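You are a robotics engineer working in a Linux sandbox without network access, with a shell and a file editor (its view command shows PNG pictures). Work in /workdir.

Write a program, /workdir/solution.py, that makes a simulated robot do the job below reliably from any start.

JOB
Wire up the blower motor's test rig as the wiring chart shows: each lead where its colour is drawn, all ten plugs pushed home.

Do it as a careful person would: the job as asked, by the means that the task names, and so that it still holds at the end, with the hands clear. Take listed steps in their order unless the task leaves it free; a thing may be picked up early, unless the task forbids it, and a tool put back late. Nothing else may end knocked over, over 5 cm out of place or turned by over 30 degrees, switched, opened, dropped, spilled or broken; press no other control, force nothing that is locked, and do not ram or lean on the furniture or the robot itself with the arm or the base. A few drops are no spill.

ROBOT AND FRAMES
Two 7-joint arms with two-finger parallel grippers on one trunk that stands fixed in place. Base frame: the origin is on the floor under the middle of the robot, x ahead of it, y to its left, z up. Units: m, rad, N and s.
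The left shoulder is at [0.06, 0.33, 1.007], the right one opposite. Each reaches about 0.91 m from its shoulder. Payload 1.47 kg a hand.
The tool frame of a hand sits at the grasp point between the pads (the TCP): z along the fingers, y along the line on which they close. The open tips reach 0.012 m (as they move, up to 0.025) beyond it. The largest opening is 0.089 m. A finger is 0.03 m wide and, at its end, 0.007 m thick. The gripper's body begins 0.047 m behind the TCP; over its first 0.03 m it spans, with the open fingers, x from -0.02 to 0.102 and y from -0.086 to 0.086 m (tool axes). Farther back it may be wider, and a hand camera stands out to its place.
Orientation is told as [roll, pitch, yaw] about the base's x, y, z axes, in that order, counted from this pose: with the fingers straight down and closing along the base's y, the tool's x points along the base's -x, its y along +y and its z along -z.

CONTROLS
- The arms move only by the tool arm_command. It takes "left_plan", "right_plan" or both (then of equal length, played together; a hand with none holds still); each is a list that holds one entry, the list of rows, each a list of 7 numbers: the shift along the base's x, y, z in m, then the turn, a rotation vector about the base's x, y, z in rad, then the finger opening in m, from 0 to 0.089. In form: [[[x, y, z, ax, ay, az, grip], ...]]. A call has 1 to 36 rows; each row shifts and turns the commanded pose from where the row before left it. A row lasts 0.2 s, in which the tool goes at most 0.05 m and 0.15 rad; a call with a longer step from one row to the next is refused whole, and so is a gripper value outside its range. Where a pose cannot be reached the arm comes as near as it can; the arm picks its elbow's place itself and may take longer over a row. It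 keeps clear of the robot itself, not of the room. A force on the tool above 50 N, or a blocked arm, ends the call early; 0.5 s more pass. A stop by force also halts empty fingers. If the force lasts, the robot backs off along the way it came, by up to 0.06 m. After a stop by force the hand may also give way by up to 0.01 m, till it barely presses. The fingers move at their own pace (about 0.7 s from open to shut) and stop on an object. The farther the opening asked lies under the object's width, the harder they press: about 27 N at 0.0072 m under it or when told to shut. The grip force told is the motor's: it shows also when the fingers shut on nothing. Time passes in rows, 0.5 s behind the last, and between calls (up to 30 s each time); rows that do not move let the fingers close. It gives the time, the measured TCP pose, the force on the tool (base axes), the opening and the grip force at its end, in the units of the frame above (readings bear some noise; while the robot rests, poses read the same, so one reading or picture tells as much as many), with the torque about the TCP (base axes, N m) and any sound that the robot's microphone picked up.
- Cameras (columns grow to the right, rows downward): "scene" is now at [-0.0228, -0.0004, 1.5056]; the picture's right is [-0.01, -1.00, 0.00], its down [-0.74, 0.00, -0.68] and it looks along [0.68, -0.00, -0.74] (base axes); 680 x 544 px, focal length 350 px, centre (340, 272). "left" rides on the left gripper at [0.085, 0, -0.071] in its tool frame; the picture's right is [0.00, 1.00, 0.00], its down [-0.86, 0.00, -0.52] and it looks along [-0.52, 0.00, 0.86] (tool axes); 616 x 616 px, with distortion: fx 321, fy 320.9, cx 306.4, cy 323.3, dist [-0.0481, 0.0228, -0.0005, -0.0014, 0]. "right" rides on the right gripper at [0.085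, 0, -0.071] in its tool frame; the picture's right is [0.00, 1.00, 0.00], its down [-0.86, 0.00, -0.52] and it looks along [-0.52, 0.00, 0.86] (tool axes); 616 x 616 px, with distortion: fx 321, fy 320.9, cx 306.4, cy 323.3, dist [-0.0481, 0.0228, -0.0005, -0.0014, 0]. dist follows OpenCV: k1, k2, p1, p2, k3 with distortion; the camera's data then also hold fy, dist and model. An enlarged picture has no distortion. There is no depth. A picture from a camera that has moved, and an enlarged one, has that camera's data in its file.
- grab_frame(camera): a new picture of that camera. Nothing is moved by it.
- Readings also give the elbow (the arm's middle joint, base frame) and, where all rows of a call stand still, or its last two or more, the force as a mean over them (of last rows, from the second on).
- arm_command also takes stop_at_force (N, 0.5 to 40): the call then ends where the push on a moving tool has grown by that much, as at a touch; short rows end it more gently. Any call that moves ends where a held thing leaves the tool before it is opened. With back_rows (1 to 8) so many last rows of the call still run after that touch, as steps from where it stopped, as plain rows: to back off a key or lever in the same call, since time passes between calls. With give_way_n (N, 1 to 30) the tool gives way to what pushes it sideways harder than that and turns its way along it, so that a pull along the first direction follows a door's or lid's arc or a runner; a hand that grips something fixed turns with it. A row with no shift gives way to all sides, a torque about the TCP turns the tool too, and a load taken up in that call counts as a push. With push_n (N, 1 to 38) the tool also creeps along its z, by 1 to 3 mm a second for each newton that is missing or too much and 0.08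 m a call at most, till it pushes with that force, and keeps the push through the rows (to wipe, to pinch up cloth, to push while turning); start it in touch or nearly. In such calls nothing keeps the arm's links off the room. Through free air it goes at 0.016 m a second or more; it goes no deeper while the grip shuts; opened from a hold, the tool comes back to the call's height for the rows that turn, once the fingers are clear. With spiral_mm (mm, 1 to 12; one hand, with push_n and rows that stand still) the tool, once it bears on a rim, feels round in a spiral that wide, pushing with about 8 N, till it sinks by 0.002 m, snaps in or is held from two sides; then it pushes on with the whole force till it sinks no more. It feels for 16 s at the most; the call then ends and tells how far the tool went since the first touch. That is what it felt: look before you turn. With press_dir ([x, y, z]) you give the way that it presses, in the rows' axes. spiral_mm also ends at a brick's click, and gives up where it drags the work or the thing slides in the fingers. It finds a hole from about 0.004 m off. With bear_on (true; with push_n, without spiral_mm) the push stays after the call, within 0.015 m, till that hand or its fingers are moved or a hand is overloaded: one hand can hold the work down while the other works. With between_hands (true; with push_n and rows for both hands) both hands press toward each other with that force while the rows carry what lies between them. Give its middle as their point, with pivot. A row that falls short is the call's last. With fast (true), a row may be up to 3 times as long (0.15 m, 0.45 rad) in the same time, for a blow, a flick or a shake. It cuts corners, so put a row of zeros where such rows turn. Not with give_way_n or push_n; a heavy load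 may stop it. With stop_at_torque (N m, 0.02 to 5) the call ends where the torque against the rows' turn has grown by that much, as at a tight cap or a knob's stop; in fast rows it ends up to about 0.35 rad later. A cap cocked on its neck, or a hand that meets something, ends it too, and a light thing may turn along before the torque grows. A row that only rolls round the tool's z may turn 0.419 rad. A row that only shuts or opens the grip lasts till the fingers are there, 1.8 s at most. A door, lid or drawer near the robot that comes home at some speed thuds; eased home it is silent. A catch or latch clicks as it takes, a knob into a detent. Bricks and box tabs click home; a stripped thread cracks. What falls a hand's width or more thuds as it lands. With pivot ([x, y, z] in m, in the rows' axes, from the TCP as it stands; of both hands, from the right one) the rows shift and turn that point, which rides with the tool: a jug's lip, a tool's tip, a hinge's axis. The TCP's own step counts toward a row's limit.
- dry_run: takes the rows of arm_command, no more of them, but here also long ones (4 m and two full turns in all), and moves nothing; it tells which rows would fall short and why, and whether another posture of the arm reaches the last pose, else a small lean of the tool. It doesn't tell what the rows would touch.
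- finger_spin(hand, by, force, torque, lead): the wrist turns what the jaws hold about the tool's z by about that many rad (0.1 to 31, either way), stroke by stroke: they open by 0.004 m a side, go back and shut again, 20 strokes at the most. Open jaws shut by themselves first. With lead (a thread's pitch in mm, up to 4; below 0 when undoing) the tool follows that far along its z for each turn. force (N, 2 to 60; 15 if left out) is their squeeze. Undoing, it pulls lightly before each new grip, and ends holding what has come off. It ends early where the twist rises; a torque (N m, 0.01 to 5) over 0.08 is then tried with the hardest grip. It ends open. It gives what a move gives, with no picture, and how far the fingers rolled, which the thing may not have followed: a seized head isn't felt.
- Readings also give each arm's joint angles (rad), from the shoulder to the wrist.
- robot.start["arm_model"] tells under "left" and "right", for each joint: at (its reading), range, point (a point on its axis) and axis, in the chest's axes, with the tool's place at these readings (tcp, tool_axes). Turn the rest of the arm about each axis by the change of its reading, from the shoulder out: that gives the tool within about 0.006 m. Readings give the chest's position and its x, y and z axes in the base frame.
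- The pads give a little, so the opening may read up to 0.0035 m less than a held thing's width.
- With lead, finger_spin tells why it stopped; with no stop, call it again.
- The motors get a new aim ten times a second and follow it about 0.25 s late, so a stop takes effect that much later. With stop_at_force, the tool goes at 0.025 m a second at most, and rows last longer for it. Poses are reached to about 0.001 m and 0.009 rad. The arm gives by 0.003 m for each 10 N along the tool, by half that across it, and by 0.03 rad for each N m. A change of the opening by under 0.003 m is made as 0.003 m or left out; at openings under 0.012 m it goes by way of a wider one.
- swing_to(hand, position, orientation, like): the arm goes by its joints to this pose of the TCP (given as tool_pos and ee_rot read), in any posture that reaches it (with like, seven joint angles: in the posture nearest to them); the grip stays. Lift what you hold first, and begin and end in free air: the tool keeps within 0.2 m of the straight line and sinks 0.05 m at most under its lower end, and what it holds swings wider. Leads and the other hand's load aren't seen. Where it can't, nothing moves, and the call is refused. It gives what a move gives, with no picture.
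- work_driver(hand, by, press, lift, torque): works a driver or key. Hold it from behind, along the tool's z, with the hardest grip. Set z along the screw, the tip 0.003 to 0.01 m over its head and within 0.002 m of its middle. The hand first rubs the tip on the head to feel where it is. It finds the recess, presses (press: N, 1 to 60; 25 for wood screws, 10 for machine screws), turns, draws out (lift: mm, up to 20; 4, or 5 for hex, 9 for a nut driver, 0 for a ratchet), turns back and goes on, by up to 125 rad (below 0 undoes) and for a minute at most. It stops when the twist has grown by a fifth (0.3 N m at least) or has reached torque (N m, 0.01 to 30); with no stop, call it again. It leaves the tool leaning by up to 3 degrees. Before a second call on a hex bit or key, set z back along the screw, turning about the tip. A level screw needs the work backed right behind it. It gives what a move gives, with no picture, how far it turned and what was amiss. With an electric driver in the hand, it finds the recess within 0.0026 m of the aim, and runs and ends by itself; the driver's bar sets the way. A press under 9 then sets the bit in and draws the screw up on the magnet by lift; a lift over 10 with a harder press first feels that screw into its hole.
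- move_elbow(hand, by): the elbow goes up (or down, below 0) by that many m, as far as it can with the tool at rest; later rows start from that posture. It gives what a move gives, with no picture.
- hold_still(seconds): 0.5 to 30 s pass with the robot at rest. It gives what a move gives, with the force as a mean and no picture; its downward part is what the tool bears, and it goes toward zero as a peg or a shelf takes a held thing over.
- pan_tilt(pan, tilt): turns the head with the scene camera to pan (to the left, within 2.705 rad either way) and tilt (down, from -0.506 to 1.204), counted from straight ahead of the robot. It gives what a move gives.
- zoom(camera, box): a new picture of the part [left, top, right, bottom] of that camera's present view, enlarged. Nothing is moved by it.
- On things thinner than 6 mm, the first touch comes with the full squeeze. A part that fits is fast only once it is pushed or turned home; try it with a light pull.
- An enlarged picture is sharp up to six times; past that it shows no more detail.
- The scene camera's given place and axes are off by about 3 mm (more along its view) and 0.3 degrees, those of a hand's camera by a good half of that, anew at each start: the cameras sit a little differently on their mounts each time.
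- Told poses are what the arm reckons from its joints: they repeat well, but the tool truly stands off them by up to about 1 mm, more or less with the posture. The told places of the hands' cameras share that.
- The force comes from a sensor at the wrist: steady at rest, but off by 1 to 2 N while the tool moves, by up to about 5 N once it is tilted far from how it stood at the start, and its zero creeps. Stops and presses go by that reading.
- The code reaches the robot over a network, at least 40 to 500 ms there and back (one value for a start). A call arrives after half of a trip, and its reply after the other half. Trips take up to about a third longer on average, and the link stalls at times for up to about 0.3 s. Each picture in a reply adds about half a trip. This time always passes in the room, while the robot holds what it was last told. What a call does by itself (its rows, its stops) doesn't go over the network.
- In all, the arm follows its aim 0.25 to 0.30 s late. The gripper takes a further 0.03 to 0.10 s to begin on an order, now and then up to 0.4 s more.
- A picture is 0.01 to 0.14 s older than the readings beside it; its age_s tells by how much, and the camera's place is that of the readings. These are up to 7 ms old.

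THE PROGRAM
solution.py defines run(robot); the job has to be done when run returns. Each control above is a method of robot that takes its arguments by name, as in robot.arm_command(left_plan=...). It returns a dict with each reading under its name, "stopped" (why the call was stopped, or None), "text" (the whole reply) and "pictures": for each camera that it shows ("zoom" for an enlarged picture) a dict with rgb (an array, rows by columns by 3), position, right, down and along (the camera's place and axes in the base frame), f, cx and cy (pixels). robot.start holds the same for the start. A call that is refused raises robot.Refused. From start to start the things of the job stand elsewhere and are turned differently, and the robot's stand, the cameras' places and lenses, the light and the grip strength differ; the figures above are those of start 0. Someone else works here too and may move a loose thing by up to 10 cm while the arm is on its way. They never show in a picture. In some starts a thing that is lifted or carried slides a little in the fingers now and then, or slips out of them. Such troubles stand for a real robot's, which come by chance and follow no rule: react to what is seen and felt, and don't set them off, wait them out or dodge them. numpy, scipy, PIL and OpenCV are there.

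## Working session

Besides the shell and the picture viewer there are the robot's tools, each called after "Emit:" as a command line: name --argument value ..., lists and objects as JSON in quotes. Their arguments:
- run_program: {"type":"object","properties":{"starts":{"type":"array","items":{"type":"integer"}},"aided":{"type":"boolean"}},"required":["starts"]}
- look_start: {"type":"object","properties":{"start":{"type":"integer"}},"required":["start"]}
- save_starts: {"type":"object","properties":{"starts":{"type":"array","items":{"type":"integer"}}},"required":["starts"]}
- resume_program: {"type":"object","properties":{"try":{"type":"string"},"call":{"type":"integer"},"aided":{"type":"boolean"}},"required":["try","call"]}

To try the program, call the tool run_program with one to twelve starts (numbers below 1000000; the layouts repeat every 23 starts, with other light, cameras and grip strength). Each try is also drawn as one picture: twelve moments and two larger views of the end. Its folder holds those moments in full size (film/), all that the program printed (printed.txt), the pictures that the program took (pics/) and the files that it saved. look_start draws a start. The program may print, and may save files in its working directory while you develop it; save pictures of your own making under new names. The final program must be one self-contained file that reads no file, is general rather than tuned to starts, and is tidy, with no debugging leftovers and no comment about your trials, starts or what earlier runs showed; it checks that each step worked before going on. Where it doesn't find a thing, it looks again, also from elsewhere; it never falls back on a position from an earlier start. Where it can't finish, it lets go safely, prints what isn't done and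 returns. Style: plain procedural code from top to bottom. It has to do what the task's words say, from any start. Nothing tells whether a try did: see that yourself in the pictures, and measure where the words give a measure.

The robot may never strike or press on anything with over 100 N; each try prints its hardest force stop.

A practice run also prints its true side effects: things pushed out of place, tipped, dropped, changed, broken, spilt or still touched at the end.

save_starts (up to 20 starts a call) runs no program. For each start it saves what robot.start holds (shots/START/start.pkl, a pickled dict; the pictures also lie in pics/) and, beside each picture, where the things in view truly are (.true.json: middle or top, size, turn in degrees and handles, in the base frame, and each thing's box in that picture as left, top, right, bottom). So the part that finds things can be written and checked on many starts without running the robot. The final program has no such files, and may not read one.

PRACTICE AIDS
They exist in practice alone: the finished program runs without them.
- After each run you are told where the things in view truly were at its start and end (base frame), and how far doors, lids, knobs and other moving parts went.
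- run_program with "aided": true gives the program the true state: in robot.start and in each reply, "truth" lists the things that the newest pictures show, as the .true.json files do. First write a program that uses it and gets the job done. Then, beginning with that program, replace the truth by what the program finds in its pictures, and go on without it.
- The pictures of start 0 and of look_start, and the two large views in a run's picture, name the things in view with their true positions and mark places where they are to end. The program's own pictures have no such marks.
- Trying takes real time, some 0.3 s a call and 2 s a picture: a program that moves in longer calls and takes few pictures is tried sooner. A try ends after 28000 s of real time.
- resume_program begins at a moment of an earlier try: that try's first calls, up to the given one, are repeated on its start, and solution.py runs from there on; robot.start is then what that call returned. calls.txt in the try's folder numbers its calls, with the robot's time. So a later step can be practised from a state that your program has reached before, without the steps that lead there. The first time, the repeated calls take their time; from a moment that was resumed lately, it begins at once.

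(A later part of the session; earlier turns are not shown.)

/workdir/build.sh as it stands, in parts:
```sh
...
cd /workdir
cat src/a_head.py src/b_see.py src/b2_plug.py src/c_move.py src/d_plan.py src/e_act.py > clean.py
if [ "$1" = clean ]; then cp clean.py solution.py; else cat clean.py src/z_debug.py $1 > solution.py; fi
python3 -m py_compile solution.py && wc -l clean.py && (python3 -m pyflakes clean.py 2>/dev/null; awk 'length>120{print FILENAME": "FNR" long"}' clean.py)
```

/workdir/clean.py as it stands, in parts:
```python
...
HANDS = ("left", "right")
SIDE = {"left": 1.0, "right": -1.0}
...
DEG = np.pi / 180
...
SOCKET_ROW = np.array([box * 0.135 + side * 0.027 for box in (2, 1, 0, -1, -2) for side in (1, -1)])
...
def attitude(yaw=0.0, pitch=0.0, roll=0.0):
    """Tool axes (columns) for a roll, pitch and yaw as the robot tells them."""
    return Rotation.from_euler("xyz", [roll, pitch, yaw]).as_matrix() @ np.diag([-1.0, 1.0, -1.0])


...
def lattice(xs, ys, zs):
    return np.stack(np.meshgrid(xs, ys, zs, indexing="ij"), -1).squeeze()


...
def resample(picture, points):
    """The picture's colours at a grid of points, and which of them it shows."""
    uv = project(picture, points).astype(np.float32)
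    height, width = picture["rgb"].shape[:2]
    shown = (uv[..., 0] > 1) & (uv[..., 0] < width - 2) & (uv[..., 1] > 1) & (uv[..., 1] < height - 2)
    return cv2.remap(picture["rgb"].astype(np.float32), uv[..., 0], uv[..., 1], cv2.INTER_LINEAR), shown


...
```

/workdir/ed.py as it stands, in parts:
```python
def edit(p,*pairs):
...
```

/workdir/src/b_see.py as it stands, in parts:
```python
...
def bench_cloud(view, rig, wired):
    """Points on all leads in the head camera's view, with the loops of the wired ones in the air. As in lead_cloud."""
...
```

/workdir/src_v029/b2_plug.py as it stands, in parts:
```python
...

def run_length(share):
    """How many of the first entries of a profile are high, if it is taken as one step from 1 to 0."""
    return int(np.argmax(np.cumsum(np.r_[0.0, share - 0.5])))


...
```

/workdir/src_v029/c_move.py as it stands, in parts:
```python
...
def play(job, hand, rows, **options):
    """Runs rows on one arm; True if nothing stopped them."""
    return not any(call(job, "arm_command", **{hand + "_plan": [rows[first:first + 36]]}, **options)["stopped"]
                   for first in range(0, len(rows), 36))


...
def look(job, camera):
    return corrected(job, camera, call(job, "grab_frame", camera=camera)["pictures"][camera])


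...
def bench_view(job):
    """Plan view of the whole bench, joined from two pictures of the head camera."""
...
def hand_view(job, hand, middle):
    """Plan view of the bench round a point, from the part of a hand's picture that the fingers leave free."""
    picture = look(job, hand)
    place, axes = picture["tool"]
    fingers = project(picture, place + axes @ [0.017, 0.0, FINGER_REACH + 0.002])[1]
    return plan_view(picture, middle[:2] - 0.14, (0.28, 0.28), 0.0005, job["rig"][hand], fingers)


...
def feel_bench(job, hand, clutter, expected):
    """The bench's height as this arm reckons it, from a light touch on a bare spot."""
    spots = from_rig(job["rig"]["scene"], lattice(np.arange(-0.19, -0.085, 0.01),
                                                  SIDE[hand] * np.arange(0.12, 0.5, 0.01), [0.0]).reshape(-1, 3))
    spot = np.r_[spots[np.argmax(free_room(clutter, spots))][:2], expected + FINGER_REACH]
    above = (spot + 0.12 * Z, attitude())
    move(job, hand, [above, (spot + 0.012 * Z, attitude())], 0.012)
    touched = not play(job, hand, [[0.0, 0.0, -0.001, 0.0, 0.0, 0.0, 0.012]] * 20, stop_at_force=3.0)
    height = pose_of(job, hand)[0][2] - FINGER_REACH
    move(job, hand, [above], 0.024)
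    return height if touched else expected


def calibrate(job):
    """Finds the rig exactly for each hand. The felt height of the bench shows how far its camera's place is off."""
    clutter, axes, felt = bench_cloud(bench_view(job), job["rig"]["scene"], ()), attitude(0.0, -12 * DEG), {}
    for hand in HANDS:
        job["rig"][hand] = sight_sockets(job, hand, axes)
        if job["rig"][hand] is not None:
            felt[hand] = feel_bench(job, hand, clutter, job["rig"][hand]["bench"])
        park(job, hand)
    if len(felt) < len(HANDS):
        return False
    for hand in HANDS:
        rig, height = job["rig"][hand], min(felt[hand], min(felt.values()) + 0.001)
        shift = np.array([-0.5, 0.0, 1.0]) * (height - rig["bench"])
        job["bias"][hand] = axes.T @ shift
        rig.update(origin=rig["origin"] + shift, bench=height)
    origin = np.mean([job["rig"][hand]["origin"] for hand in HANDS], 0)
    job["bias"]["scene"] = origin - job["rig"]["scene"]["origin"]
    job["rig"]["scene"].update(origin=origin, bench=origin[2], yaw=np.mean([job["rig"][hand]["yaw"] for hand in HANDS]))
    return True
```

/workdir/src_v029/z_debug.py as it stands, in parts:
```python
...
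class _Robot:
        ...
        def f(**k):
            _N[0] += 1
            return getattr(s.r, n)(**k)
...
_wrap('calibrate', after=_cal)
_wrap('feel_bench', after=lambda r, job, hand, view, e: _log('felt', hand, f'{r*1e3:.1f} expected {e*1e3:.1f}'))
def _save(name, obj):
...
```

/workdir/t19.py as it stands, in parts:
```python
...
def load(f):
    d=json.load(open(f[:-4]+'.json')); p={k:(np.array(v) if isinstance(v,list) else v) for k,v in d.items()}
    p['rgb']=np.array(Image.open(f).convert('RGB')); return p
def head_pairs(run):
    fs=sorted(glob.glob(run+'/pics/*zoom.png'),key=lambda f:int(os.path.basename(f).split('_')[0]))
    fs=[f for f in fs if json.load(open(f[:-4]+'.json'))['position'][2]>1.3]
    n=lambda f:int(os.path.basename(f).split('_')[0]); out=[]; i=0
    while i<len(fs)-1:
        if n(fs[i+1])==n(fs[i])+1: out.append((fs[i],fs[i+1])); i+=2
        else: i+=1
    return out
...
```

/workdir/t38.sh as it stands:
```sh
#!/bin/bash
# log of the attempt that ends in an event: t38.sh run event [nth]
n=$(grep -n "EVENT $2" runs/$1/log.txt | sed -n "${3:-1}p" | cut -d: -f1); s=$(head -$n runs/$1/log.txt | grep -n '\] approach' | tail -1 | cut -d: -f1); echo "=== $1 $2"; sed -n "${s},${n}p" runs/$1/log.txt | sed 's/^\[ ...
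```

Emit:
run_program --starts '[104,105,106,107,108,109,110,111,112,113,114]' --aided true

```text
start 104: the program ran to its end; ended at 1076 s after 479 calls; force stops 0; side effects: none; picture: runs/029_start104/film.png
truly, at the start (base frame, m): green test lead middle [0.634, 0.032, 0.724]; green plug middle [0.639, 0.215, 0.726], turned 1.0 degrees; green plug middle [0.626, -0.151, 0.726], turned 178.0 degrees; red test lead middle [0.525, -0.289, 0.723]; red plug middle [0.51, -0.107, 0.726], turned 5.0 degrees; red plug middle [0.542, -0.472, 0.726], turned -175.0 degrees; blue test lead middle [0.566, 0.133, 0.723]; blue plug middle [0.574, 0.316, 0.726], turned -2.0 degrees; blue plug middle [0.559, -0.051, 0.726], turned 178.0 degrees; black test lead middle [0.584, -0.338, 0.723]; black plug middle [0.584, -0.155, 0.726], turned 0.0 degrees; black plug middle [0.584, -0.522, 0.726], turned 180.0 degrees; yellow test lead middle [0.619, 0.118, 0.724]; yellow plug middle [0.619, 0.299, 0.726], turned -5.0 degrees; yellow plug middle [0.616, -0.062, 0.726], turned 174.0 degrees
truly, at the end (base frame, m): green test lead middle [0.599, -0.225, 0.749]; green plug middle [0.683, -0.117, 0.765], turned -90.0 degrees; green plug middle [0.683, -0.333, 0.765], turned -90.0 degrees; red test lead middle [0.586, 0.144, 0.748]; red plug middle [0.683, 0.207, 0.765], turned -90.0 degrees; red plug middle [0.683, 0.072, 0.765], turned -90.0 degrees; blue test lead middle [0.627, -0.354, 0.756]; blue plug middle [0.683, -0.252, 0.765], turned -90.0 degrees; blue plug middle [0.683, -0.387, 0.765], turned -90.0 degrees; black test lead middle [0.599, -0.084, 0.755]; black plug middle [0.683, -0.198, 0.765], turned 131.0 degrees; black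 plug middle [0.683, 0.018, 0.765], turned -90.0 degrees; yellow test lead middle [0.6, 0.046, 0.749]; yellow plug middle [0.683, 0.153, 0.765], turned -90.0 degrees; yellow plug middle [0.683, -0.063, 0.765], turned -90.0 degrees
All ten plugs are home.
yel4R yel1L gre8R gre5R red2R red0L bla3R bla6R look missed blu7L blu9R check10 1587s

start 105: the program ran to its end; ended at 954 s after 474 calls; force stops 0; side effects: none; picture: runs/029_start105/film.png
truly, at the start (base frame, m): green test lead middle [0.633, 0.156, 0.723]; green plug middle [0.651, 0.339, 0.726], turned -6.0 degrees; green plug middle [0.614, -0.026, 0.726], turned 174.0 degrees; red test lead middle [0.566, -0.142, 0.723]; red plug middle [0.52, 0.036, 0.726], turned 15.0 degrees; red plug middle [0.614, -0.319, 0.726], turned -163.0 degrees; blue test lead middle [0.577, 0.213, 0.723]; blue plug middle [0.584, 0.396, 0.726], turned -2.0 degrees; blue plug middle [0.57, 0.029, 0.726], turned 178.0 degrees; black test lead middle [0.602, -0.289, 0.723]; black plug middle [0.645, -0.11, 0.726], turned -13.0 degrees; black plug middle [0.559, -0.467, 0.726], turned 167.0 degrees; yellow test lead middle [0.67, 0.249, 0.723]; yellow plug middle [0.693, 0.431, 0.726], turned -7.0 degrees; yellow plug middle [0.647, 0.067, 0.726], turned 173.0 degrees
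truly, at the end (base frame, m): green test lead middle [0.599, -0.125, 0.748]; green plug middle [0.682, -0.017, 0.765], turned -90.0 degrees; green plug middle [0.683, -0.233, 0.765], turned -90.0 degrees; red test lead middle [0.587, 0.244, 0.745]; red plug middle [0.683, 0.172, 0.765], turned -90.0 degrees; red plug middle [0.683, 0.307, 0.765], turned -90.0 degrees; blue test lead middle [0.586, -0.222, 0.746]; blue plug middle [0.683, -0.152, 0.765], turned -90.0 degrees; blue plug middle [0.683, -0.287, 0.765], turned -90.0 degrees; black test lead middle [0.598, 0.01, 0.751]; black plug middle [0.683, 0.118, 0.765], turned -90.0 degrees; yellow test lead middle [0.599, 0.152, 0.754]; yellow plug middle [0.683, 0.253, 0.765], turned -90.0 degrees; yellow plug middle [0.683, 0.037, 0.765], turned -37.0 degrees
All ten plugs are home.
gre8R gre5L red2L red0L blu9R blu7R bla6R bla3L shift yel1L yel4L check10 1406s

start 106: the program ran to its end; ended at 1018 s after 455 calls; force stops 0; side effects: none; picture: runs/029_start106/film.png
truly, at the start (base frame, m): green test lead middle [0.569, 0.15, 0.723]; green plug middle [0.52, 0.327, 0.726], turned 15.0 degrees; green plug middle [0.618, -0.026, 0.726], turned -165.0 degrees; red test lead middle [0.611, -0.278, 0.723]; red plug middle [0.61, -0.095, 0.726], turned 0.0 degrees; red plug middle [0.613, -0.462, 0.726], turned -180.0 degrees; blue test lead middle [0.657, 0.258, 0.723]; blue plug middle [0.655, 0.442, 0.726], turned 1.0 degrees; blue plug middle [0.659, 0.075, 0.726], turned -179.0 degrees; black test lead middle [0.538, -0.168, 0.723]; black plug middle [0.531, 0.016, 0.726], turned 2.0 degrees; black plug middle [0.544, -0.351, 0.726], turned -178.0 degrees; yellow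 test lead middle [0.628, 0.307, 0.723]; yellow plug middle [0.627, 0.491, 0.726], turned 0.0 degrees; yellow plug middle [0.629, 0.124, 0.726], turned -180.0 degrees
truly, at the end (base frame, m): green test lead middle [0.599, -0.125, 0.75]; green plug middle [0.683, -0.017, 0.765], turned -90.0 degrees; green plug middle [0.683, -0.233, 0.765], turned -90.0 degrees; red test lead middle [0.586, 0.24, 0.749]; red plug middle [0.683, 0.307, 0.765], turned -80.0 degrees; red plug middle [0.683, 0.172, 0.765], turned -90.0 degrees; blue test lead middle [0.585, -0.214, 0.75]; blue plug middle [0.683, -0.152, 0.765], turned -90.0 degrees; blue plug middle [0.683, -0.287, 0.765], turned -103.0 degrees; black test lead middle [0.599, 0.01, 0.751]; black plug middle [0.683, 0.118, 0.765], turned -90.0 degrees; black plug middle [0.683, -0.098, 0.765], turned -90.0 degrees; yellow test lead middle [0.598, 0.145, 0.752]; yellow plug middle [0.683, 0.037, 0.765], turned -90.0 degrees; yellow plug middle [0.683, 0.253, 0.765], turned -90.0 degrees
All ten plugs are home.
gre8R gre5L bla6R bla3L yel4L yel1L red2R red0L blu7L blu9R check10 1449s

start 107: the program ran to its end; ended at 955 s after 469 calls; force stops 0; side effects: none; picture: runs/029_start107/film.png
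truly, at the start (base frame, m): green test lead middle [0.632, 0.14, 0.723]; green plug middle [0.653, 0.322, 0.726], turned -7.0 degrees; green plug middle [0.612, -0.042, 0.726], turned 174.0 degrees; red test lead middle [0.63, -0.291, 0.723]; red plug middle [0.659, -0.11, 0.726], turned -9.0 degrees; red plug middle [0.603, -0.472, 0.726], turned 171.0 degrees; blue test lead middle [0.544, 0.217, 0.723]; blue plug middle [0.564, 0.4, 0.726], turned -6.0 degrees; blue plug middle [0.523, 0.035, 0.726], turned 173.0 degrees; black test lead middle [0.558, -0.271, 0.723]; black plug middle [0.576, -0.088, 0.726], turned -6.0 degrees; black plug middle [0.54, -0.453, 0.726], turned 174.0 degrees; yellow test lead middle [0.652, 0.253, 0.723]; yellow plug middle [0.64, 0.436, 0.726], turned 4.0 degrees; yellow plug middle [0.665, 0.07, 0.726], turned -176.0 degrees
truly, at the end (base frame, m): green test lead middle [0.6, -0.124, 0.748]; green plug middle [0.683, -0.017, 0.765], turned -90.0 degrees; green plug middle [0.683, -0.233, 0.765], turned -90.0 degrees; red test lead middle [0.586, 0.24, 0.749]; red plug middle [0.683, 0.307, 0.765], turned -82.0 degrees; red plug middle [0.683, 0.172, 0.765], turned -90.0 degrees; blue test lead middle [0.586, -0.222, 0.746]; blue plug middle [0.683, -0.152, 0.765], turned -90.0 degrees; blue plug middle [0.683, -0.287, 0.765], turned -90.0 degrees; black test lead middle [0.599, 0.011, 0.751]; black plug middle [0.683, 0.118, 0.765], turned -90.0 degrees; black plug middle [0.683, -0.098, 0.765], turned -90.0 degrees; yellow test lead middle [0.598, 0.145, 0.752]; yellow plug middle [0.683, 0.037, 0.765], turned -90.0 degrees; yellow plug middle [0.683, 0.253, 0.765], turned -90.0 degrees
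All ten plugs are home.
gre8R gre5L blu9R blu7R bla6R bla3L yel4L missed yel1L red2R red0L check10 1406s

start 108: the program ran to its end; ended at 981 s after 454 calls; force stops 0; side effects: none; picture: runs/029_start108/film.png
truly, at the start (base frame, m): green test lead middle [0.535, 0.217, 0.723]; green plug middle [0.533, 0.4, 0.726], turned 1.0 degrees; green plug middle [0.538, 0.033, 0.726], turned -179.0 degrees; red test lead middle [0.596, -0.21, 0.723]; red plug middle [0.657, -0.037, 0.726], turned -18.0 degrees; red plug middle [0.536, -0.383, 0.726], turned 161.0 degrees; blue test lead middle [0.572, 0.22, 0.723]; blue plug middle [0.577, 0.404, 0.726], turned -1.0 degrees; blue plug middle [0.568, 0.037, 0.726], turned 179.0 degrees; black test lead middle [0.647, -0.236, 0.724]; black plug middle [0.6, -0.058, 0.726], turned 18.0 degrees; black plug middle [0.683, -0.415, 0.726], turned -169.0 degrees; yellow test lead middle [0.659, 0.294, 0.723]; yellow plug middle [0.711, 0.47, 0.726], turned -16.0 degrees; yellow plug middle [0.607, 0.118, 0.726], turned 164.0 degrees
truly, at the end (base frame, m): green test lead middle [0.601, -0.121, 0.749]; green plug middle [0.683, -0.017, 0.765], turned -90.0 degrees; red test lead middle [0.587, 0.24, 0.745]; red plug middle [0.683, 0.307, 0.765], turned -67.0 degrees; red plug middle [0.683, 0.172, 0.765], turned -90.0 degrees; blue test lead middle [0.587, -0.215, 0.747]; black test lead middle [0.598, 0.01, 0.752]; black plug middle [0.683, 0.118, 0.765], turned -90.0 degrees; yellow test lead middle [0.598, 0.152, 0.756]; yellow plug middle [0.683, 0.037, 0.765], turned -99.0 degrees
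All ten plugs are home.
gre5L gre8R blu7R blu9R bla6R bla3L red2R red0L yel1L yel4L check10 1461s

start 109: the program ran to its end; ended at 1003 s after 466 calls; force stops 0; side effects: none; picture: runs/029_start109/film.png
truly, at the start (base frame, m): green test lead middle [0.553, 0.309, 0.723]; green plug middle [0.573, 0.491, 0.726], turned -6.0 degrees; green plug middle [0.533, 0.127, 0.726], turned 174.0 degrees; red test lead middle [0.643, -0.295, 0.723]; red plug middle [0.635, -0.112, 0.726], turned 3.0 degrees; red plug middle [0.651, -0.479, 0.726], turned -177.0 degrees; blue test lead middle [0.666, 0.323, 0.723]; blue plug middle [0.684, 0.505, 0.726], turned -6.0 degrees; blue plug middle [0.648, 0.14, 0.726], turned 174.0 degrees; black test lead middle [0.574, -0.277, 0.723]; black plug middle [0.585, -0.093, 0.726], turned -3.0 degrees; black plug middle [0.563, -0.46, 0.726], turned 176.0 degrees; yellow test lead middle [0.622, 0.284, 0.723]; yellow plug middle [0.641, 0.467, 0.726], turned -6.0 degrees; yellow plug middle [0.604, 0.101, 0.726], turned 174.0 degrees
truly, at the end (base frame, m): green test lead middle [0.6, -0.12, 0.751]; green plug middle [0.683, -0.017, 0.765], turned -90.0 degrees; green plug middle [0.683, -0.233, 0.765], turned -90.0 degrees; red test lead middle [0.586, 0.24, 0.749]; red plug middle [0.683, 0.307, 0.765], turned -83.0 degrees; red plug middle [0.683, 0.172, 0.765], turned -90.0 degrees; blue test lead middle [0.586, -0.214, 0.75]; blue plug middle [0.683, -0.152, 0.765], turned -90.0 degrees; blue plug middle [0.683, -0.287, 0.765], turned 26.0 degrees; black test lead middle [0.601, 0.014, 0.75]; black plug middle [0.683, -0.098, 0.765], turned -90.0 degrees; black plug middle [0.683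, 0.118, 0.765], turned -90.0 degrees; yellow test lead middle [0.598, 0.145, 0.753]; yellow plug middle [0.683, 0.037, 0.765], turned -90.0 degrees; yellow plug middle [0.683, 0.253, 0.765], turned -90.0 degrees
All ten plugs are home.
bla3R bla6R gre5L gre8R yel4L yel1L blu7L blu9R red2R red0L check10 1493s

start 110: the program ran to its end; ended at 1090 s after 464 calls; force stops 0; side effects: none; picture: runs/029_start110/film.png
truly, at the start (base frame, m): green test lead middle [0.522, 0.24, 0.723]; green plug middle [0.523, 0.423, 0.726], turned 0.0 degrees; green plug middle [0.522, 0.056, 0.726], turned 180.0 degrees; red test lead middle [0.625, -0.294, 0.723]; red plug middle [0.614, -0.115, 0.726], turned -5.0 degrees; red plug middle [0.624, -0.471, 0.726], turned 165.0 degrees; blue test lead middle [0.677, 0.292, 0.723]; blue plug middle [0.65, 0.11, 0.726], turned 172.0 degrees; black test lead middle [0.637, -0.221, 0.724]; black plug middle [0.628, -0.039, 0.726], turned 10.0 degrees; black plug middle [0.597, -0.396, 0.726], turned 158.0 degrees; yellow test lead middle [0.598, 0.239, 0.723]; yellow plug middle [0.607, 0.422, 0.726], turned -3.0 degrees; yellow plug middle [0.589, 0.055, 0.726], turned 177.0 degrees
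truly, at the end (base frame, m): green test lead middle [0.6, -0.121, 0.751]; green plug middle [0.683, -0.017, 0.765], turned -90.0 degrees; green plug middle [0.684, -0.233, 0.765], turned -90.0 degrees; red test lead middle [0.586, 0.24, 0.748]; red plug middle [0.683, 0.307, 0.765], turned -121.0 degrees; red plug middle [0.683, 0.172, 0.765], turned -90.0 degrees; blue test lead middle [0.586, -0.214, 0.75]; blue plug middle [0.683, -0.152, 0.765], turned -90.0 degrees; blue plug middle [0.683, -0.287, 0.765], turned -95.0 degrees; black test lead middle [0.6, 0.015, 0.751]; black plug middle [0.683, -0.098, 0.765], turned -90.0 degrees; black plug middle [0.683, 0.118, 0.765], turned -90.0 degrees; yellow test lead middle [0.6, 0.15, 0.751]; yellow plug middle [0.683, 0.253, 0.765], turned -90.0 degrees; yellow plug middle [0.683, 0.037, 0.765], turned -90.0 degrees
All ten plugs are home.
yel1L yel4L bla3R bla6R gre5L gre8R blu7L blu9R red2R red0L check10 1603s

start 111: the program ran to its end; ended at 1310 s after 591 calls; force stops 0; side effects: none; picture: runs/029_start111/film.png
truly, at the start (base frame, m): green test lead middle [0.594, 0.396, 0.724]; green plug middle [0.507, 0.556, 0.726], turned 28.0 degrees; green plug middle [0.657, 0.227, 0.726], turned -170.0 degrees; red test lead middle [0.665, -0.176, 0.723]; red plug middle [0.643, 0.006, 0.726], turned 7.0 degrees; red plug middle [0.688, -0.358, 0.726], turned -173.0 degrees; blue test lead middle [0.668, 0.277, 0.723]; blue plug middle [0.68, 0.46, 0.726], turned -4.0 degrees; blue plug middle [0.656, 0.094, 0.726], turned 176.0 degrees; black test lead middle [0.552, -0.101, 0.723]; black plug middle [0.512, 0.079, 0.726], turned 13.0 degrees; black plug middle [0.592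, -0.28, 0.726], turned -167.0 degrees; yellow test lead middle [0.595, 0.331, 0.723]; yellow plug middle [0.585, 0.512, 0.726], turned -1.0 degrees; yellow plug middle [0.624, 0.149, 0.726], turned -172.0 degrees
truly, at the end (base frame, m): green test lead middle [0.6, -0.07, 0.75]; green plug middle [0.683, 0.033, 0.765], turned -90.0 degrees; green plug middle [0.683, -0.183, 0.765], turned -90.0 degrees; red test lead middle [0.632, 0.328, 0.757]; red plug middle [0.683, 0.357, 0.765], turned -90.0 degrees; red plug middle [0.683, 0.222, 0.765], turned -90.0 degrees; blue test lead middle [0.586, -0.165, 0.748]; blue plug middle [0.683, -0.102, 0.765], turned -90.0 degrees; blue plug middle [0.683, -0.237, 0.765], turned -90.0 degrees; black test lead middle [0.6, 0.061, 0.747]; black plug middle [0.683, 0.168, 0.765], turned -90.0 degrees; black plug middle [0.683, -0.048, 0.765], turned -90.0 degrees; yellow test lead middle [0.599, 0.195, 0.749]; yellow plug middle [0.683, 0.087, 0.765], turned -90.0 degrees; yellow plug middle [0.683, 0.303, 0.765], turned -90.0 degrees
All ten plugs are home.
bla6R notake bla3LFAIL bla3R gre5L missed gre8R yel4L yel1L shift red2R missed missed missed missed red0L shift blu7L blu9R check10 1892s

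start 112: the program ran to its end; ended at 1089 s after 485 calls; force stops 0; side effects: none; picture: runs/029_start112/film.png
truly, at the start (base frame, m): green test lead middle [0.53, 0.232, 0.723]; green plug middle [0.527, 0.415, 0.726], turned 1.0 degrees; green plug middle [0.533, 0.048, 0.726], turned -179.0 degrees; red test lead middle [0.659, -0.223, 0.723]; red plug middle [0.619, -0.044, 0.726], turned 13.0 degrees; red plug middle [0.699, -0.402, 0.726], turned -167.0 degrees; blue test lead middle [0.579, 0.245, 0.723]; blue plug middle [0.578, 0.428, 0.726], turned 0.0 degrees; blue plug middle [0.58, 0.061, 0.726], turned -180.0 degrees; black test lead middle [0.631, -0.289, 0.723]; black plug middle [0.605, -0.107, 0.726], turned 8.0 degrees; black plug middle [0.657, -0.471, 0.726], turned -172.0 degrees; yellow test lead middle [0.669, 0.262, 0.723]; yellow plug middle [0.704, 0.443, 0.726], turned -11.0 degrees; yellow plug middle [0.634, 0.082, 0.726], turned 169.0 degrees
truly, at the end (base frame, m): green test lead middle [0.601, -0.121, 0.75]; green plug middle [0.683, -0.233, 0.765], turned -90.0 degrees; green plug middle [0.683, -0.017, 0.765], turned -90.0 degrees; red test lead middle [0.586, 0.24, 0.749]; red plug middle [0.683, 0.307, 0.765], turned -82.0 degrees; red plug middle [0.683, 0.172, 0.765], turned -90.0 degrees; blue test lead middle [0.585, -0.214, 0.75]; blue plug middle [0.683, -0.152, 0.765], turned -90.0 degrees; blue plug middle [0.683, -0.287, 0.765], turned -136.0 degrees; black test lead middle [0.598, 0.01, 0.752]; black plug middle [0.683, 0.118, 0.765], turned -90.0 degrees; black plug middle [0.683, -0.098, 0.765], turned -90.0 degrees; yellow test lead middle [0.598, 0.145, 0.752]; yellow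 plug middle [0.683, 0.037, 0.765], turned -90.0 degrees; yellow plug middle [0.682, 0.253, 0.765], turned -90.0 degrees
All ten plugs are home.
gre5R gre8R bla6R bla3L blu7L blu9R yel4L yel1L look shift red2R red0L check10 1553s

start 113: the program ran to its end; ended at 1054 s after 462 calls; force stops 0; side effects: none; picture: runs/029_start113/film.png
truly, at the start (base frame, m): green test lead middle [0.633, 0.037, 0.723]; green plug middle [0.641, 0.221, 0.726], turned -3.0 degrees; green plug middle [0.623, -0.146, 0.726], turned 175.0 degrees; red test lead middle [0.636, -0.198, 0.723]; red plug middle [0.656, -0.015, 0.726], turned -6.0 degrees; red plug middle [0.612, -0.38, 0.726], turned 173.0 degrees; blue test lead middle [0.566, 0.199, 0.724]; blue plug middle [0.565, 0.383, 0.726], turned 1.0 degrees; blue plug middle [0.57, 0.016, 0.726], turned -176.0 degrees; black test lead middle [0.562, -0.313, 0.723]; black plug middle [0.563, -0.129, 0.726], turned 0.0 degrees; black plug middle [0.561, -0.496, 0.726], turned 180.0 degrees; yellow test lead middle [0.571, 0.102, 0.723]; yellow plug middle [0.549, 0.284, 0.726], turned 7.0 degrees; yellow plug middle [0.594, -0.08, 0.726], turned -173.0 degrees
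truly, at the end (base frame, m): green test lead middle [0.599, -0.228, 0.751]; green plug middle [0.683, -0.333, 0.765], turned -90.0 degrees; red test lead middle [0.587, 0.137, 0.747]; red plug middle [0.683, 0.072, 0.765], turned -90.0 degrees; blue test lead middle [0.585, -0.313, 0.75]; blue plug middle [0.683, -0.387, 0.765], turned -90.0 degrees; black test lead middle [0.599, -0.084, 0.754]; black plug middle [0.683, 0.018, 0.765], turned -90.0 degrees; yellow test lead middle [0.6, 0.05, 0.75]; yellow plug middle [0.683, -0.063, 0.765], turned -90.0 degrees; yellow plug middle [0.683, 0.153, 0.765], turned -90.0 degrees
All ten plugs are home.
yel1L yel4L gre8R gre5R red2R red0L bla3R bla6R blu7R blu9R check10 1484s

start 114: the program ran to its end; ended at 1179 s after 469 calls; force stops 0; side effects: none; picture: runs/029_start114/film.png
truly, at the start (base frame, m): green test lead middle [0.589, 0.465, 0.723]; green plug middle [0.526, 0.637, 0.726], turned 19.0 degrees; green plug middle [0.676, 0.304, 0.726], turned -146.0 degrees; red test lead middle [0.634, -0.169, 0.723]; red plug middle [0.654, 0.014, 0.726], turned -6.0 degrees; red plug middle [0.617, -0.351, 0.726], turned 177.0 degrees; blue test lead middle [0.56, 0.352, 0.723]; blue plug middle [0.538, 0.534, 0.726], turned 7.0 degrees; blue plug middle [0.582, 0.17, 0.726], turned -173.0 degrees; black test lead middle [0.598, -0.1, 0.723]; black plug middle [0.552, 0.078, 0.726], turned 14.0 degrees; black plug middle [0.645, -0.277, 0.726], turned -163.0 degrees; yellow test lead middle [0.622, 0.379, 0.724]; yellow plug middle [0.596, 0.56, 0.726], turned 9.0 degrees; yellow plug middle [0.657, 0.199, 0.726], turned -168.0 degrees
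truly, at the end (base frame, m): green test lead middle [0.6, -0.021, 0.752]; green plug middle [0.683, 0.083, 0.765], turned -90.0 degrees; green plug middle [0.683, -0.133, 0.765], turned -90.0 degrees; red test lead middle [0.585, 0.344, 0.75]; red plug middle [0.683, 0.407, 0.765], turned -90.0 degrees; red plug middle [0.683, 0.272, 0.765], turned -90.0 degrees; blue test lead middle [0.586, -0.114, 0.748]; blue plug middle [0.683, -0.052, 0.765], turned -90.0 degrees; blue plug middle [0.683, -0.187, 0.765], turned -90.0 degrees; black test lead middle [0.601, 0.115, 0.748]; black plug middle [0.683, 0.218, 0.765], turned -90.0 degrees; black plug middle [0.683, 0.002, 0.765], turned -90.0 degrees; yellow test lead middle [0.6, 0.252, 0.753]; yellow plug middle [0.683, 0.353, 0.765], turned -90.0 degrees; yellow plug middle [0.683, 0.137, 0.765], turned -90.0 degrees
All ten plugs are home.
bla3L bla6L yel1L yel4L gre5L gre8R blu7L blu9R shift red2L red0L check10 1630s
```

```bash
cd /workdir; cat > t44.py <<'E'
# last ten hand pictures of runs, cut round the socket: t44.py run ...
import t19; from t19 import *
rows=[]
for r in sys.argv[1:]:
    fs=sorted(glob.glob(f'runs/{r}/pics/*_left.png')+glob.glob(f'runs/{r}/pics/*_right.png'),key=lambda f:int(os.path.basename(f).split('_')[0]))[-10:]
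    P=[load(f) for f in fs]; hands=[f.split('_')[-1][:-4] for f in fs]
    ys=[p['position'][1]+SIDE[h]*0.045 for p,h in zip(P,hands)]
    y0=min([-0.09,0.01,0.06,0.11],key=lambda y:np.abs(y+SOCKET_ROW-ys).mean()); row=[]
    for p,y in zip(P,y0+SOCKET_ROW):
        pts=lattice(np.arange(0.70,0.63,-0.0005),np.arange(y+0.025,y-0.025,-0.0005),[0.765])
        im=resample(p,pts)[0].astype(np.uint8)[...,::-1].copy(); cv2.line(im,(0,80),(15,80),(255,0,255),1); row.append(im)
    im=np.hstack(row); cv2.putText(im,r[9:],(2,135),0,0.5,(255,255,255),2); rows.append(im)
cv2.imwrite('v/a.png',np.vstack(rows))
E
python3 t44.py 029_start105 029_start108 029_start113 028_start98 028_start100 028_start101 028_start102; ./t38.sh 029_start111 red0L | grep -v '      f ' | cut -c1-150; ./t38.sh 029_start111 red0L | grep -B1 'feed' | grep ' f ' | cut -c1-150;  ./t38.sh 029_start111 bla3LFAIL | cut -c1-150
```

```text
=== 029_start111 red0L
[c398] approach left red [526.8  15.9 726.4] yaw -54 pitch 0 ERR [-3.5 -2.2  0.4] 3 0  behind 0 rank (1, 0) 272 (0, False, 0)
[c404] refined red [527.5  16.5 726.5] yaw -57 pitch 0 seen 1.00 bare 0.00 ERR [-2.9 -1.6  0.5] -0 0
[c405] seating_grip left red 0 left [521.6  25.7 748.7] rpy [ -0.  -10.  -57.3] op 20 fl 1 off [-6.9 23.8] roll -0 dry 0
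[c409] take True gap 0.0119
[c411] hold [-7.  -0.  24.7] pitch -0.0 -> None  true off [-7.1  0.1 25.4] pitch 0
[c415] hold [-7.  -0.  24.7] pitch -9.9 -> None  true off [-7.8  0.4 25.6] pitch -7
[c422] feed missed
[c422] EVENT missed
[c427] hold [-7.  -0.  24.7] pitch -10.0 -> None  true off [-7.8 -0.3 25.5] pitch -7
[c434] feed missed
[c434] EVENT missed
[c443] feed missed
[c443] EVENT missed
[c451] feed missed
[c451] EVENT missed
[c452]    move short left at [646.5 353.2 785.6] aim [641.5 353.1 786.1] [-1.07, 1.234, 1.356, 1.815, -1.398, 1.164, -2.436]
[c466]    ! arm_command  snap (array([663.8, 356.6, 788.8]), [-12.8, 0.4, -0.1], 0.0119)
[c467] feed home
[c469] EVENT red0L
[c422]       f [-1.3 -0.2 -0.9] F [-21.5   1.4   5.6] T [0.2, 0.28, 0.11] true d-0.5 p1 y0 off[-6.9  0.4 26. ]
[c434]       f [-1.4  0.  -1.7] F [-18.1   0.4   4.4] T [0.13, 0.26, 0.04] true d-0.5 p2 y0 off[-7.2  0.  25.4]
[c443]       f [-1.3  0.6  1.7] F [-18.1   1.1   2.8] T [0.15, 0.22, 0.07] true d0.5 p2 y0 off[-8.   0.4 25.7]
[c451]       f [-1.2  0.3 -3.3] F [-18.2   1.4   4.7] T [0.17, 0.23, 0.09] true d0.5 p1 y0 off[-7.9 -0.2 25.8]
[c467]       f [15.8  3.8 -0.8] F [-9.  -0.1 -0.1] T [0.1, 0.29, -0.01] true d16.5 p1 y0 off[-7.   0.5 25.2]
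=== 029_start111 bla3LFAIL
[c83] approach left black [548.9 144.5 726.4] yaw 47 pitch 0 ERR [-3.1 -4.4  0.4] 1 0  behind 0 rank (1, 0) 250 (3, False, 0)
[c89] refined black [553.6 143.4 726.5] yaw 48 pitch 0 seen 0.99 bare 0.02 ERR [ 1.5 -5.5  0.5] 2 0
[c90] seating_grip left black 3 left [546.3 135.3 748.7] rpy [  0.  -10.   47.7] op 20 fl 1 off [-6.9 23.8] roll -0 dry 0
[c93]    ! arm_command row 4 (left hand): the force on the tool changed by  None (array([544.8, 133.7, 756.7]), [0.1, -0.4, 0.1], 0.0194)
[c93]    move short left at [544.8 133.7 756.7] aim [546.3 135.3 748.7] [-0.679, 1.314, 1.417, 1.969, -1.543, 1.422, -1.03]
[c96] take False gap None
[c96] EVENT notake
[c96] EVENT bla3LFAILTraceback (most recent call last):
  File "/workdir/t44.py", line 13, in <module>
    cv2.imwrite('v/a.png',np.vstack(rows))
                          ~~~~~~~~~^^^^^^
    return _nx.concatenate(arrs, 0, dtype=dtype, casting=casting)
           ~~~~~~~~~~~~~~~^^^^^^^^^^^^^^^^^^^^^^^^^^^^^^^^^^^^^^^
ValueError: all the input array dimensions except for the concatenation axis must match exactly, but along dimension 1, the array at index 0 has size 1005 and the array at index 2 has size 1003
```

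View /workdir/v/a.png

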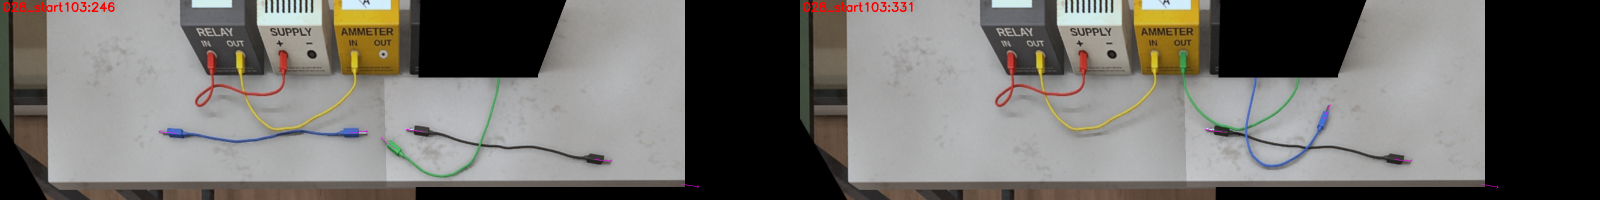

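```bash
cd /workdir; sed -i 's/np.arange(0.70,0.63,-0.0005),np.arange(y+0.025,y-0.025,-0.0005)/0.70-0.0005*np.arange(140),y+0.025-0.0005*np.arange(100)/' t44.py; python3 t44.py 029_start105 029_start108 029_start113 028_start98 028_start100 028_start101 028_start102; cat > t45.py <<'E'
import t19; from t19 import *
import re
def finger_middle(picture):
    place, axes = picture["tool"]
    across = np.arange(-300, 301) * 0.0001
    grey = resample(picture, place + lattice([0.015], across, np.arange(0.0, 0.02, 0.001)) @ axes.T)[0].mean(-1)
    dark = np.float32(grey < 0.55 * np.percentile(grey, 90)).mean(1)
    return across[min(range(220, 381), key=lambda k: np.abs(dark[k - 220:k] - dark[k + 220:k:-1]).sum())]
num=lambda s:[float(x) for x in re.findall(r'-?\d+\.?\d*',s)]
for r in sorted(sum((glob.glob('runs/'+g) for g in sys.argv[1:]),[])):
    L=open(r+'/log.txt').read().split('\n'); side={'left':[],'right':[]}; rig={}
    for l in L:
        m=re.search(r'rig (\w+) \[(.*?)\]',l)
        if m: rig[m[1]]=num(m[2])
        m=re.search(r'seating_grip (\w+) \w+ (\d) \w+ \[',l)
        if m: hand=m[1]
        m=re.search(r'hold .* -> \[(.*?)\]',l)
        if m: side[hand].append(num(m[1])[1])
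    ty=min([-90,10,60,110],key=lambda y:abs(y-rig['left'][1])); s=r[5:]
    for h in HANDS:
        fs=sorted(glob.glob(f'{r}/pics/*_{h}.png'),key=lambda f:int(os.path.basename(f).split('_')[0]))[5:14:2]; est=[]
        for f in fs:
            p=load(f); c=np.array([[0,1,0],[-0.8572,0,-0.515],[-0.515,0,0.8572]]); R=np.c_[p['right'],p['down'],p['along']]@c
            p['tool']=(p['position']-R@[0.085,0,-0.071],R); est.append(finger_middle(p)*1e3)
        s+=f" | {h[0]} rig {rig[h][1]-ty:4.1f} hold {np.median(side[h]):4.1f} est "+' '.join(f'{e:.1f}' for e in est)
    print(s)
E
python3 t45.py '029_*' '028_start9*'
```

```text
028_start92 | l rig  0.3 hold  1.2 est 0.9 1.0 1.0 -2.8 0.9 | r rig -0.3 hold  0.6 est 0.1 0.2 0.2 0.2 0.2
028_start93 | l rig -0.7 hold  0.9 est 0.6 0.6 0.6 0.6 0.6 | r rig  0.4 hold -1.1 est -0.6 -0.6 -0.6 -0.6 -0.6
028_start94 | l rig -1.7 hold -1.1 est -0.9 -1.0 -1.0 -0.9 -1.0 | r rig -1.7 hold -1.4 est -1.5 -1.5 -1.4 -1.4 -1.5
028_start95 | l rig  0.0 hold  0.5 est 0.3 0.4 0.4 0.4 0.4 | r rig -3.6 hold -3.3 est -3.0 -2.7 -2.8 -2.9 -2.8
028_start96 | l rig  0.4 hold  0.3 est 0.0 0.1 0.1 0.1 0.1 | r rig  0.7 hold -0.9 est -0.5 -0.4 -0.6 -0.5 -0.4
028_start97 | l rig  0.2 hold  2.2 est 1.7 1.7 1.7 1.6 1.6 | r rig -3.3 hold -1.8 est -1.7 -1.7 -1.8 -1.7 -1.8
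028_start98 | l rig -0.2 hold  0.0 est 0.2 0.2 0.1 0.2 0.2 | r rig -0.5 hold -0.6 est 8.0 -0.6 -0.6 -0.6 -0.6
028_start99 | l rig -0.1 hold  0.1 est 0.0 -0.1 0.1 0.0 0.0 | r rig -1.1 hold -0.5 est -0.4 -0.4 -0.4 -0.4 -0.4
029_start104 | l rig  1.1 hold  1.5 est 0.7 0.8 0.7 0.7 0.7 | r rig -1.4 hold -2.2 est -1.7 -1.8 -1.6 -1.8 -1.8
029_start105 | l rig -2.1 hold -0.3 est -0.3 -0.4 -0.3 -0.4 -0.3 | r rig -1.4 hold -1.4 est -1.2 -1.1 -1.2 -1.2 -1.2
029_start106 | l rig  1.0 hold -0.3 est -0.3 -0.4 -0.4 -0.4 -0.4 | r rig  0.4 hold  1.5 est 1.3 1.3 1.3 1.3 1.3
029_start107 | l rig -0.4 hold -0.1 est -0.4 -0.3 -0.4 -0.3 -0.4 | r rig  2.5 hold  2.0 est 1.5 1.5 1.4 1.5 1.5
029_start108 | l rig  0.4 hold  1.3 est 0.7 0.6 0.7 0.7 0.7 | r rig  0.4 hold  0.7 est 0.5 0.4 0.5 0.5 0.5
029_start109 | l rig -1.1 hold -1.5 est -1.3 -1.2 -1.2 -1.2 -1.2 | r rig -1.2 hold -0.9 est -0.4 -0.5 -0.5 -0.5 -0.5
029_start110 | l rig -0.4 hold  0.0 est -0.3 -0.3 -0.3 -0.3 -0.3 | r rig  0.3 hold  0.6 est 1.2 0.5 0.4 0.5 0.5
029_start111 | l rig -4.2 hold -3.8 est -2.7 -2.7 -2.6 -2.6 -2.7 | r rig  1.5 hold  1.8 est 1.3 1.4 1.5 1.4 1.4
029_start112 | l rig -1.6 hold -1.6 est -1.4 -1.3 -1.4 -1.4 -1.4 | r rig -1.7 hold -0.2 est -0.3 -0.2 -0.4 -0.2 -0.3
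029_start113 | l rig -1.3 hold -0.8 est -0.7 -0.7 -0.8 -0.7 -0.6 | r rig  0.3 hold  1.3 est 0.7 0.3 0.4 0.7 0.6
029_start114 | l rig  2.0 hold  2.4 est 1.6 1.6 1.7 1.6 1.7 | r rig -1.8 hold -1.4 est -1.1 -1.0 -1.1 -1.0 -1.0
```

View /workdir/v/a.png

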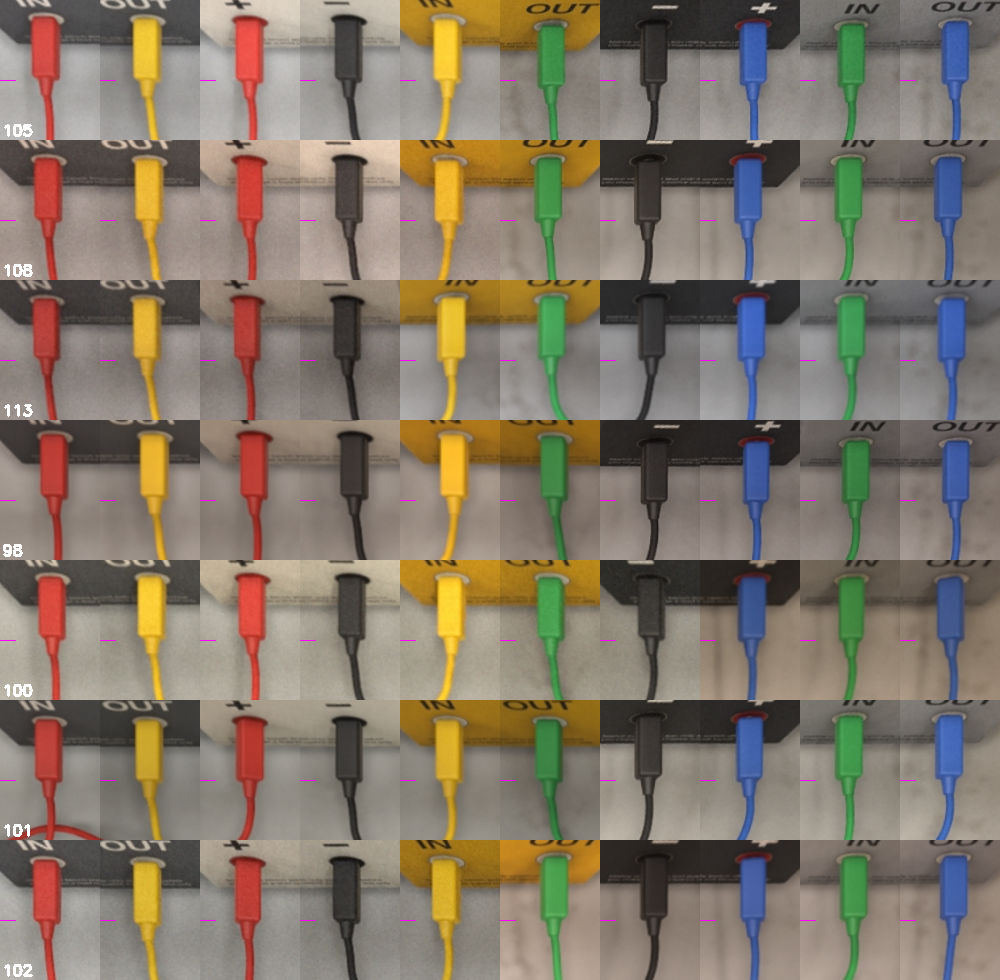

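```bash
cd /workdir; python3 - <<'E'
from ed import edit
edit('b2_plug.py',
('''def run_length(share):''','''def finger_middle(picture):
    """How far along the tool's y a hand's camera seems to see the middle between its dark fingers."""
    place, axes = picture["tool"]
    across = np.arange(-300, 301) * 0.0001
    grey = resample(picture, place + lattice([0.015], across, np.arange(0.0, 0.02, 0.001)) @ axes.T)[0].mean(-1)
    dark = (grey < 0.55 * np.percentile(grey, 90)).mean(1)
    return across[min(range(230, 371), key=lambda k: np.abs(dark[k - 180:k] - dark[k + 180:k:-1]).sum())]


def run_length(share):'''))
edit('c_move.py',
('''    """The bench's height as this arm reckons it, from a light touch on a bare spot."""''',
 '''    """The bench's height as this arm reckons it, from a light touch on a bare spot, and its camera's picture there."""'''),
('''    touched = not play(''','''    picture = look(job, hand)
    touched = not play('''),
('''    return height if touched else expected
''','''    return height if touched else expected, picture
'''),
('''    """Finds the rig exactly for each hand. The felt height of the bench shows how far its camera's place is off."""
    clutter, axes, felt = bench_cloud(bench_view(job), job["rig"]["scene"], ()), attitude(0.0, -12 * DEG), {}
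''','''    """Finds the rig exactly for each hand. The felt bench and the fingers show how far its camera's place is off."""
    clutter, axes = bench_cloud(bench_view(job), job["rig"]["scene"], ()), attitude(0.0, -12 * DEG)
    felt, pictures = {}, {}
'''),
('''felt[hand] = feel_bench(''','''felt[hand], pictures[hand] = feel_bench('''),
('''(height - rig["bench"])
''','''(height - rig["bench"]) - finger_middle(pictures[hand]) * Y
'''))
edit('z_debug.py',("f'{r*1e3:.1f} expected {e*1e3:.1f}'","f'{r[0]*1e3:.1f} expected {e*1e3:.1f}'"))
E
cat > src/x_cal.py <<'E'


def wire_leads(job):
    print({h: (job['rig'][h]['origin']*1e3, job['bias'][h]*1e3) for h in HANDS}); raise job['robot'].Refused('test')
E
./build.sh src/x_cal.py
```

```text
1323 clean.py
```

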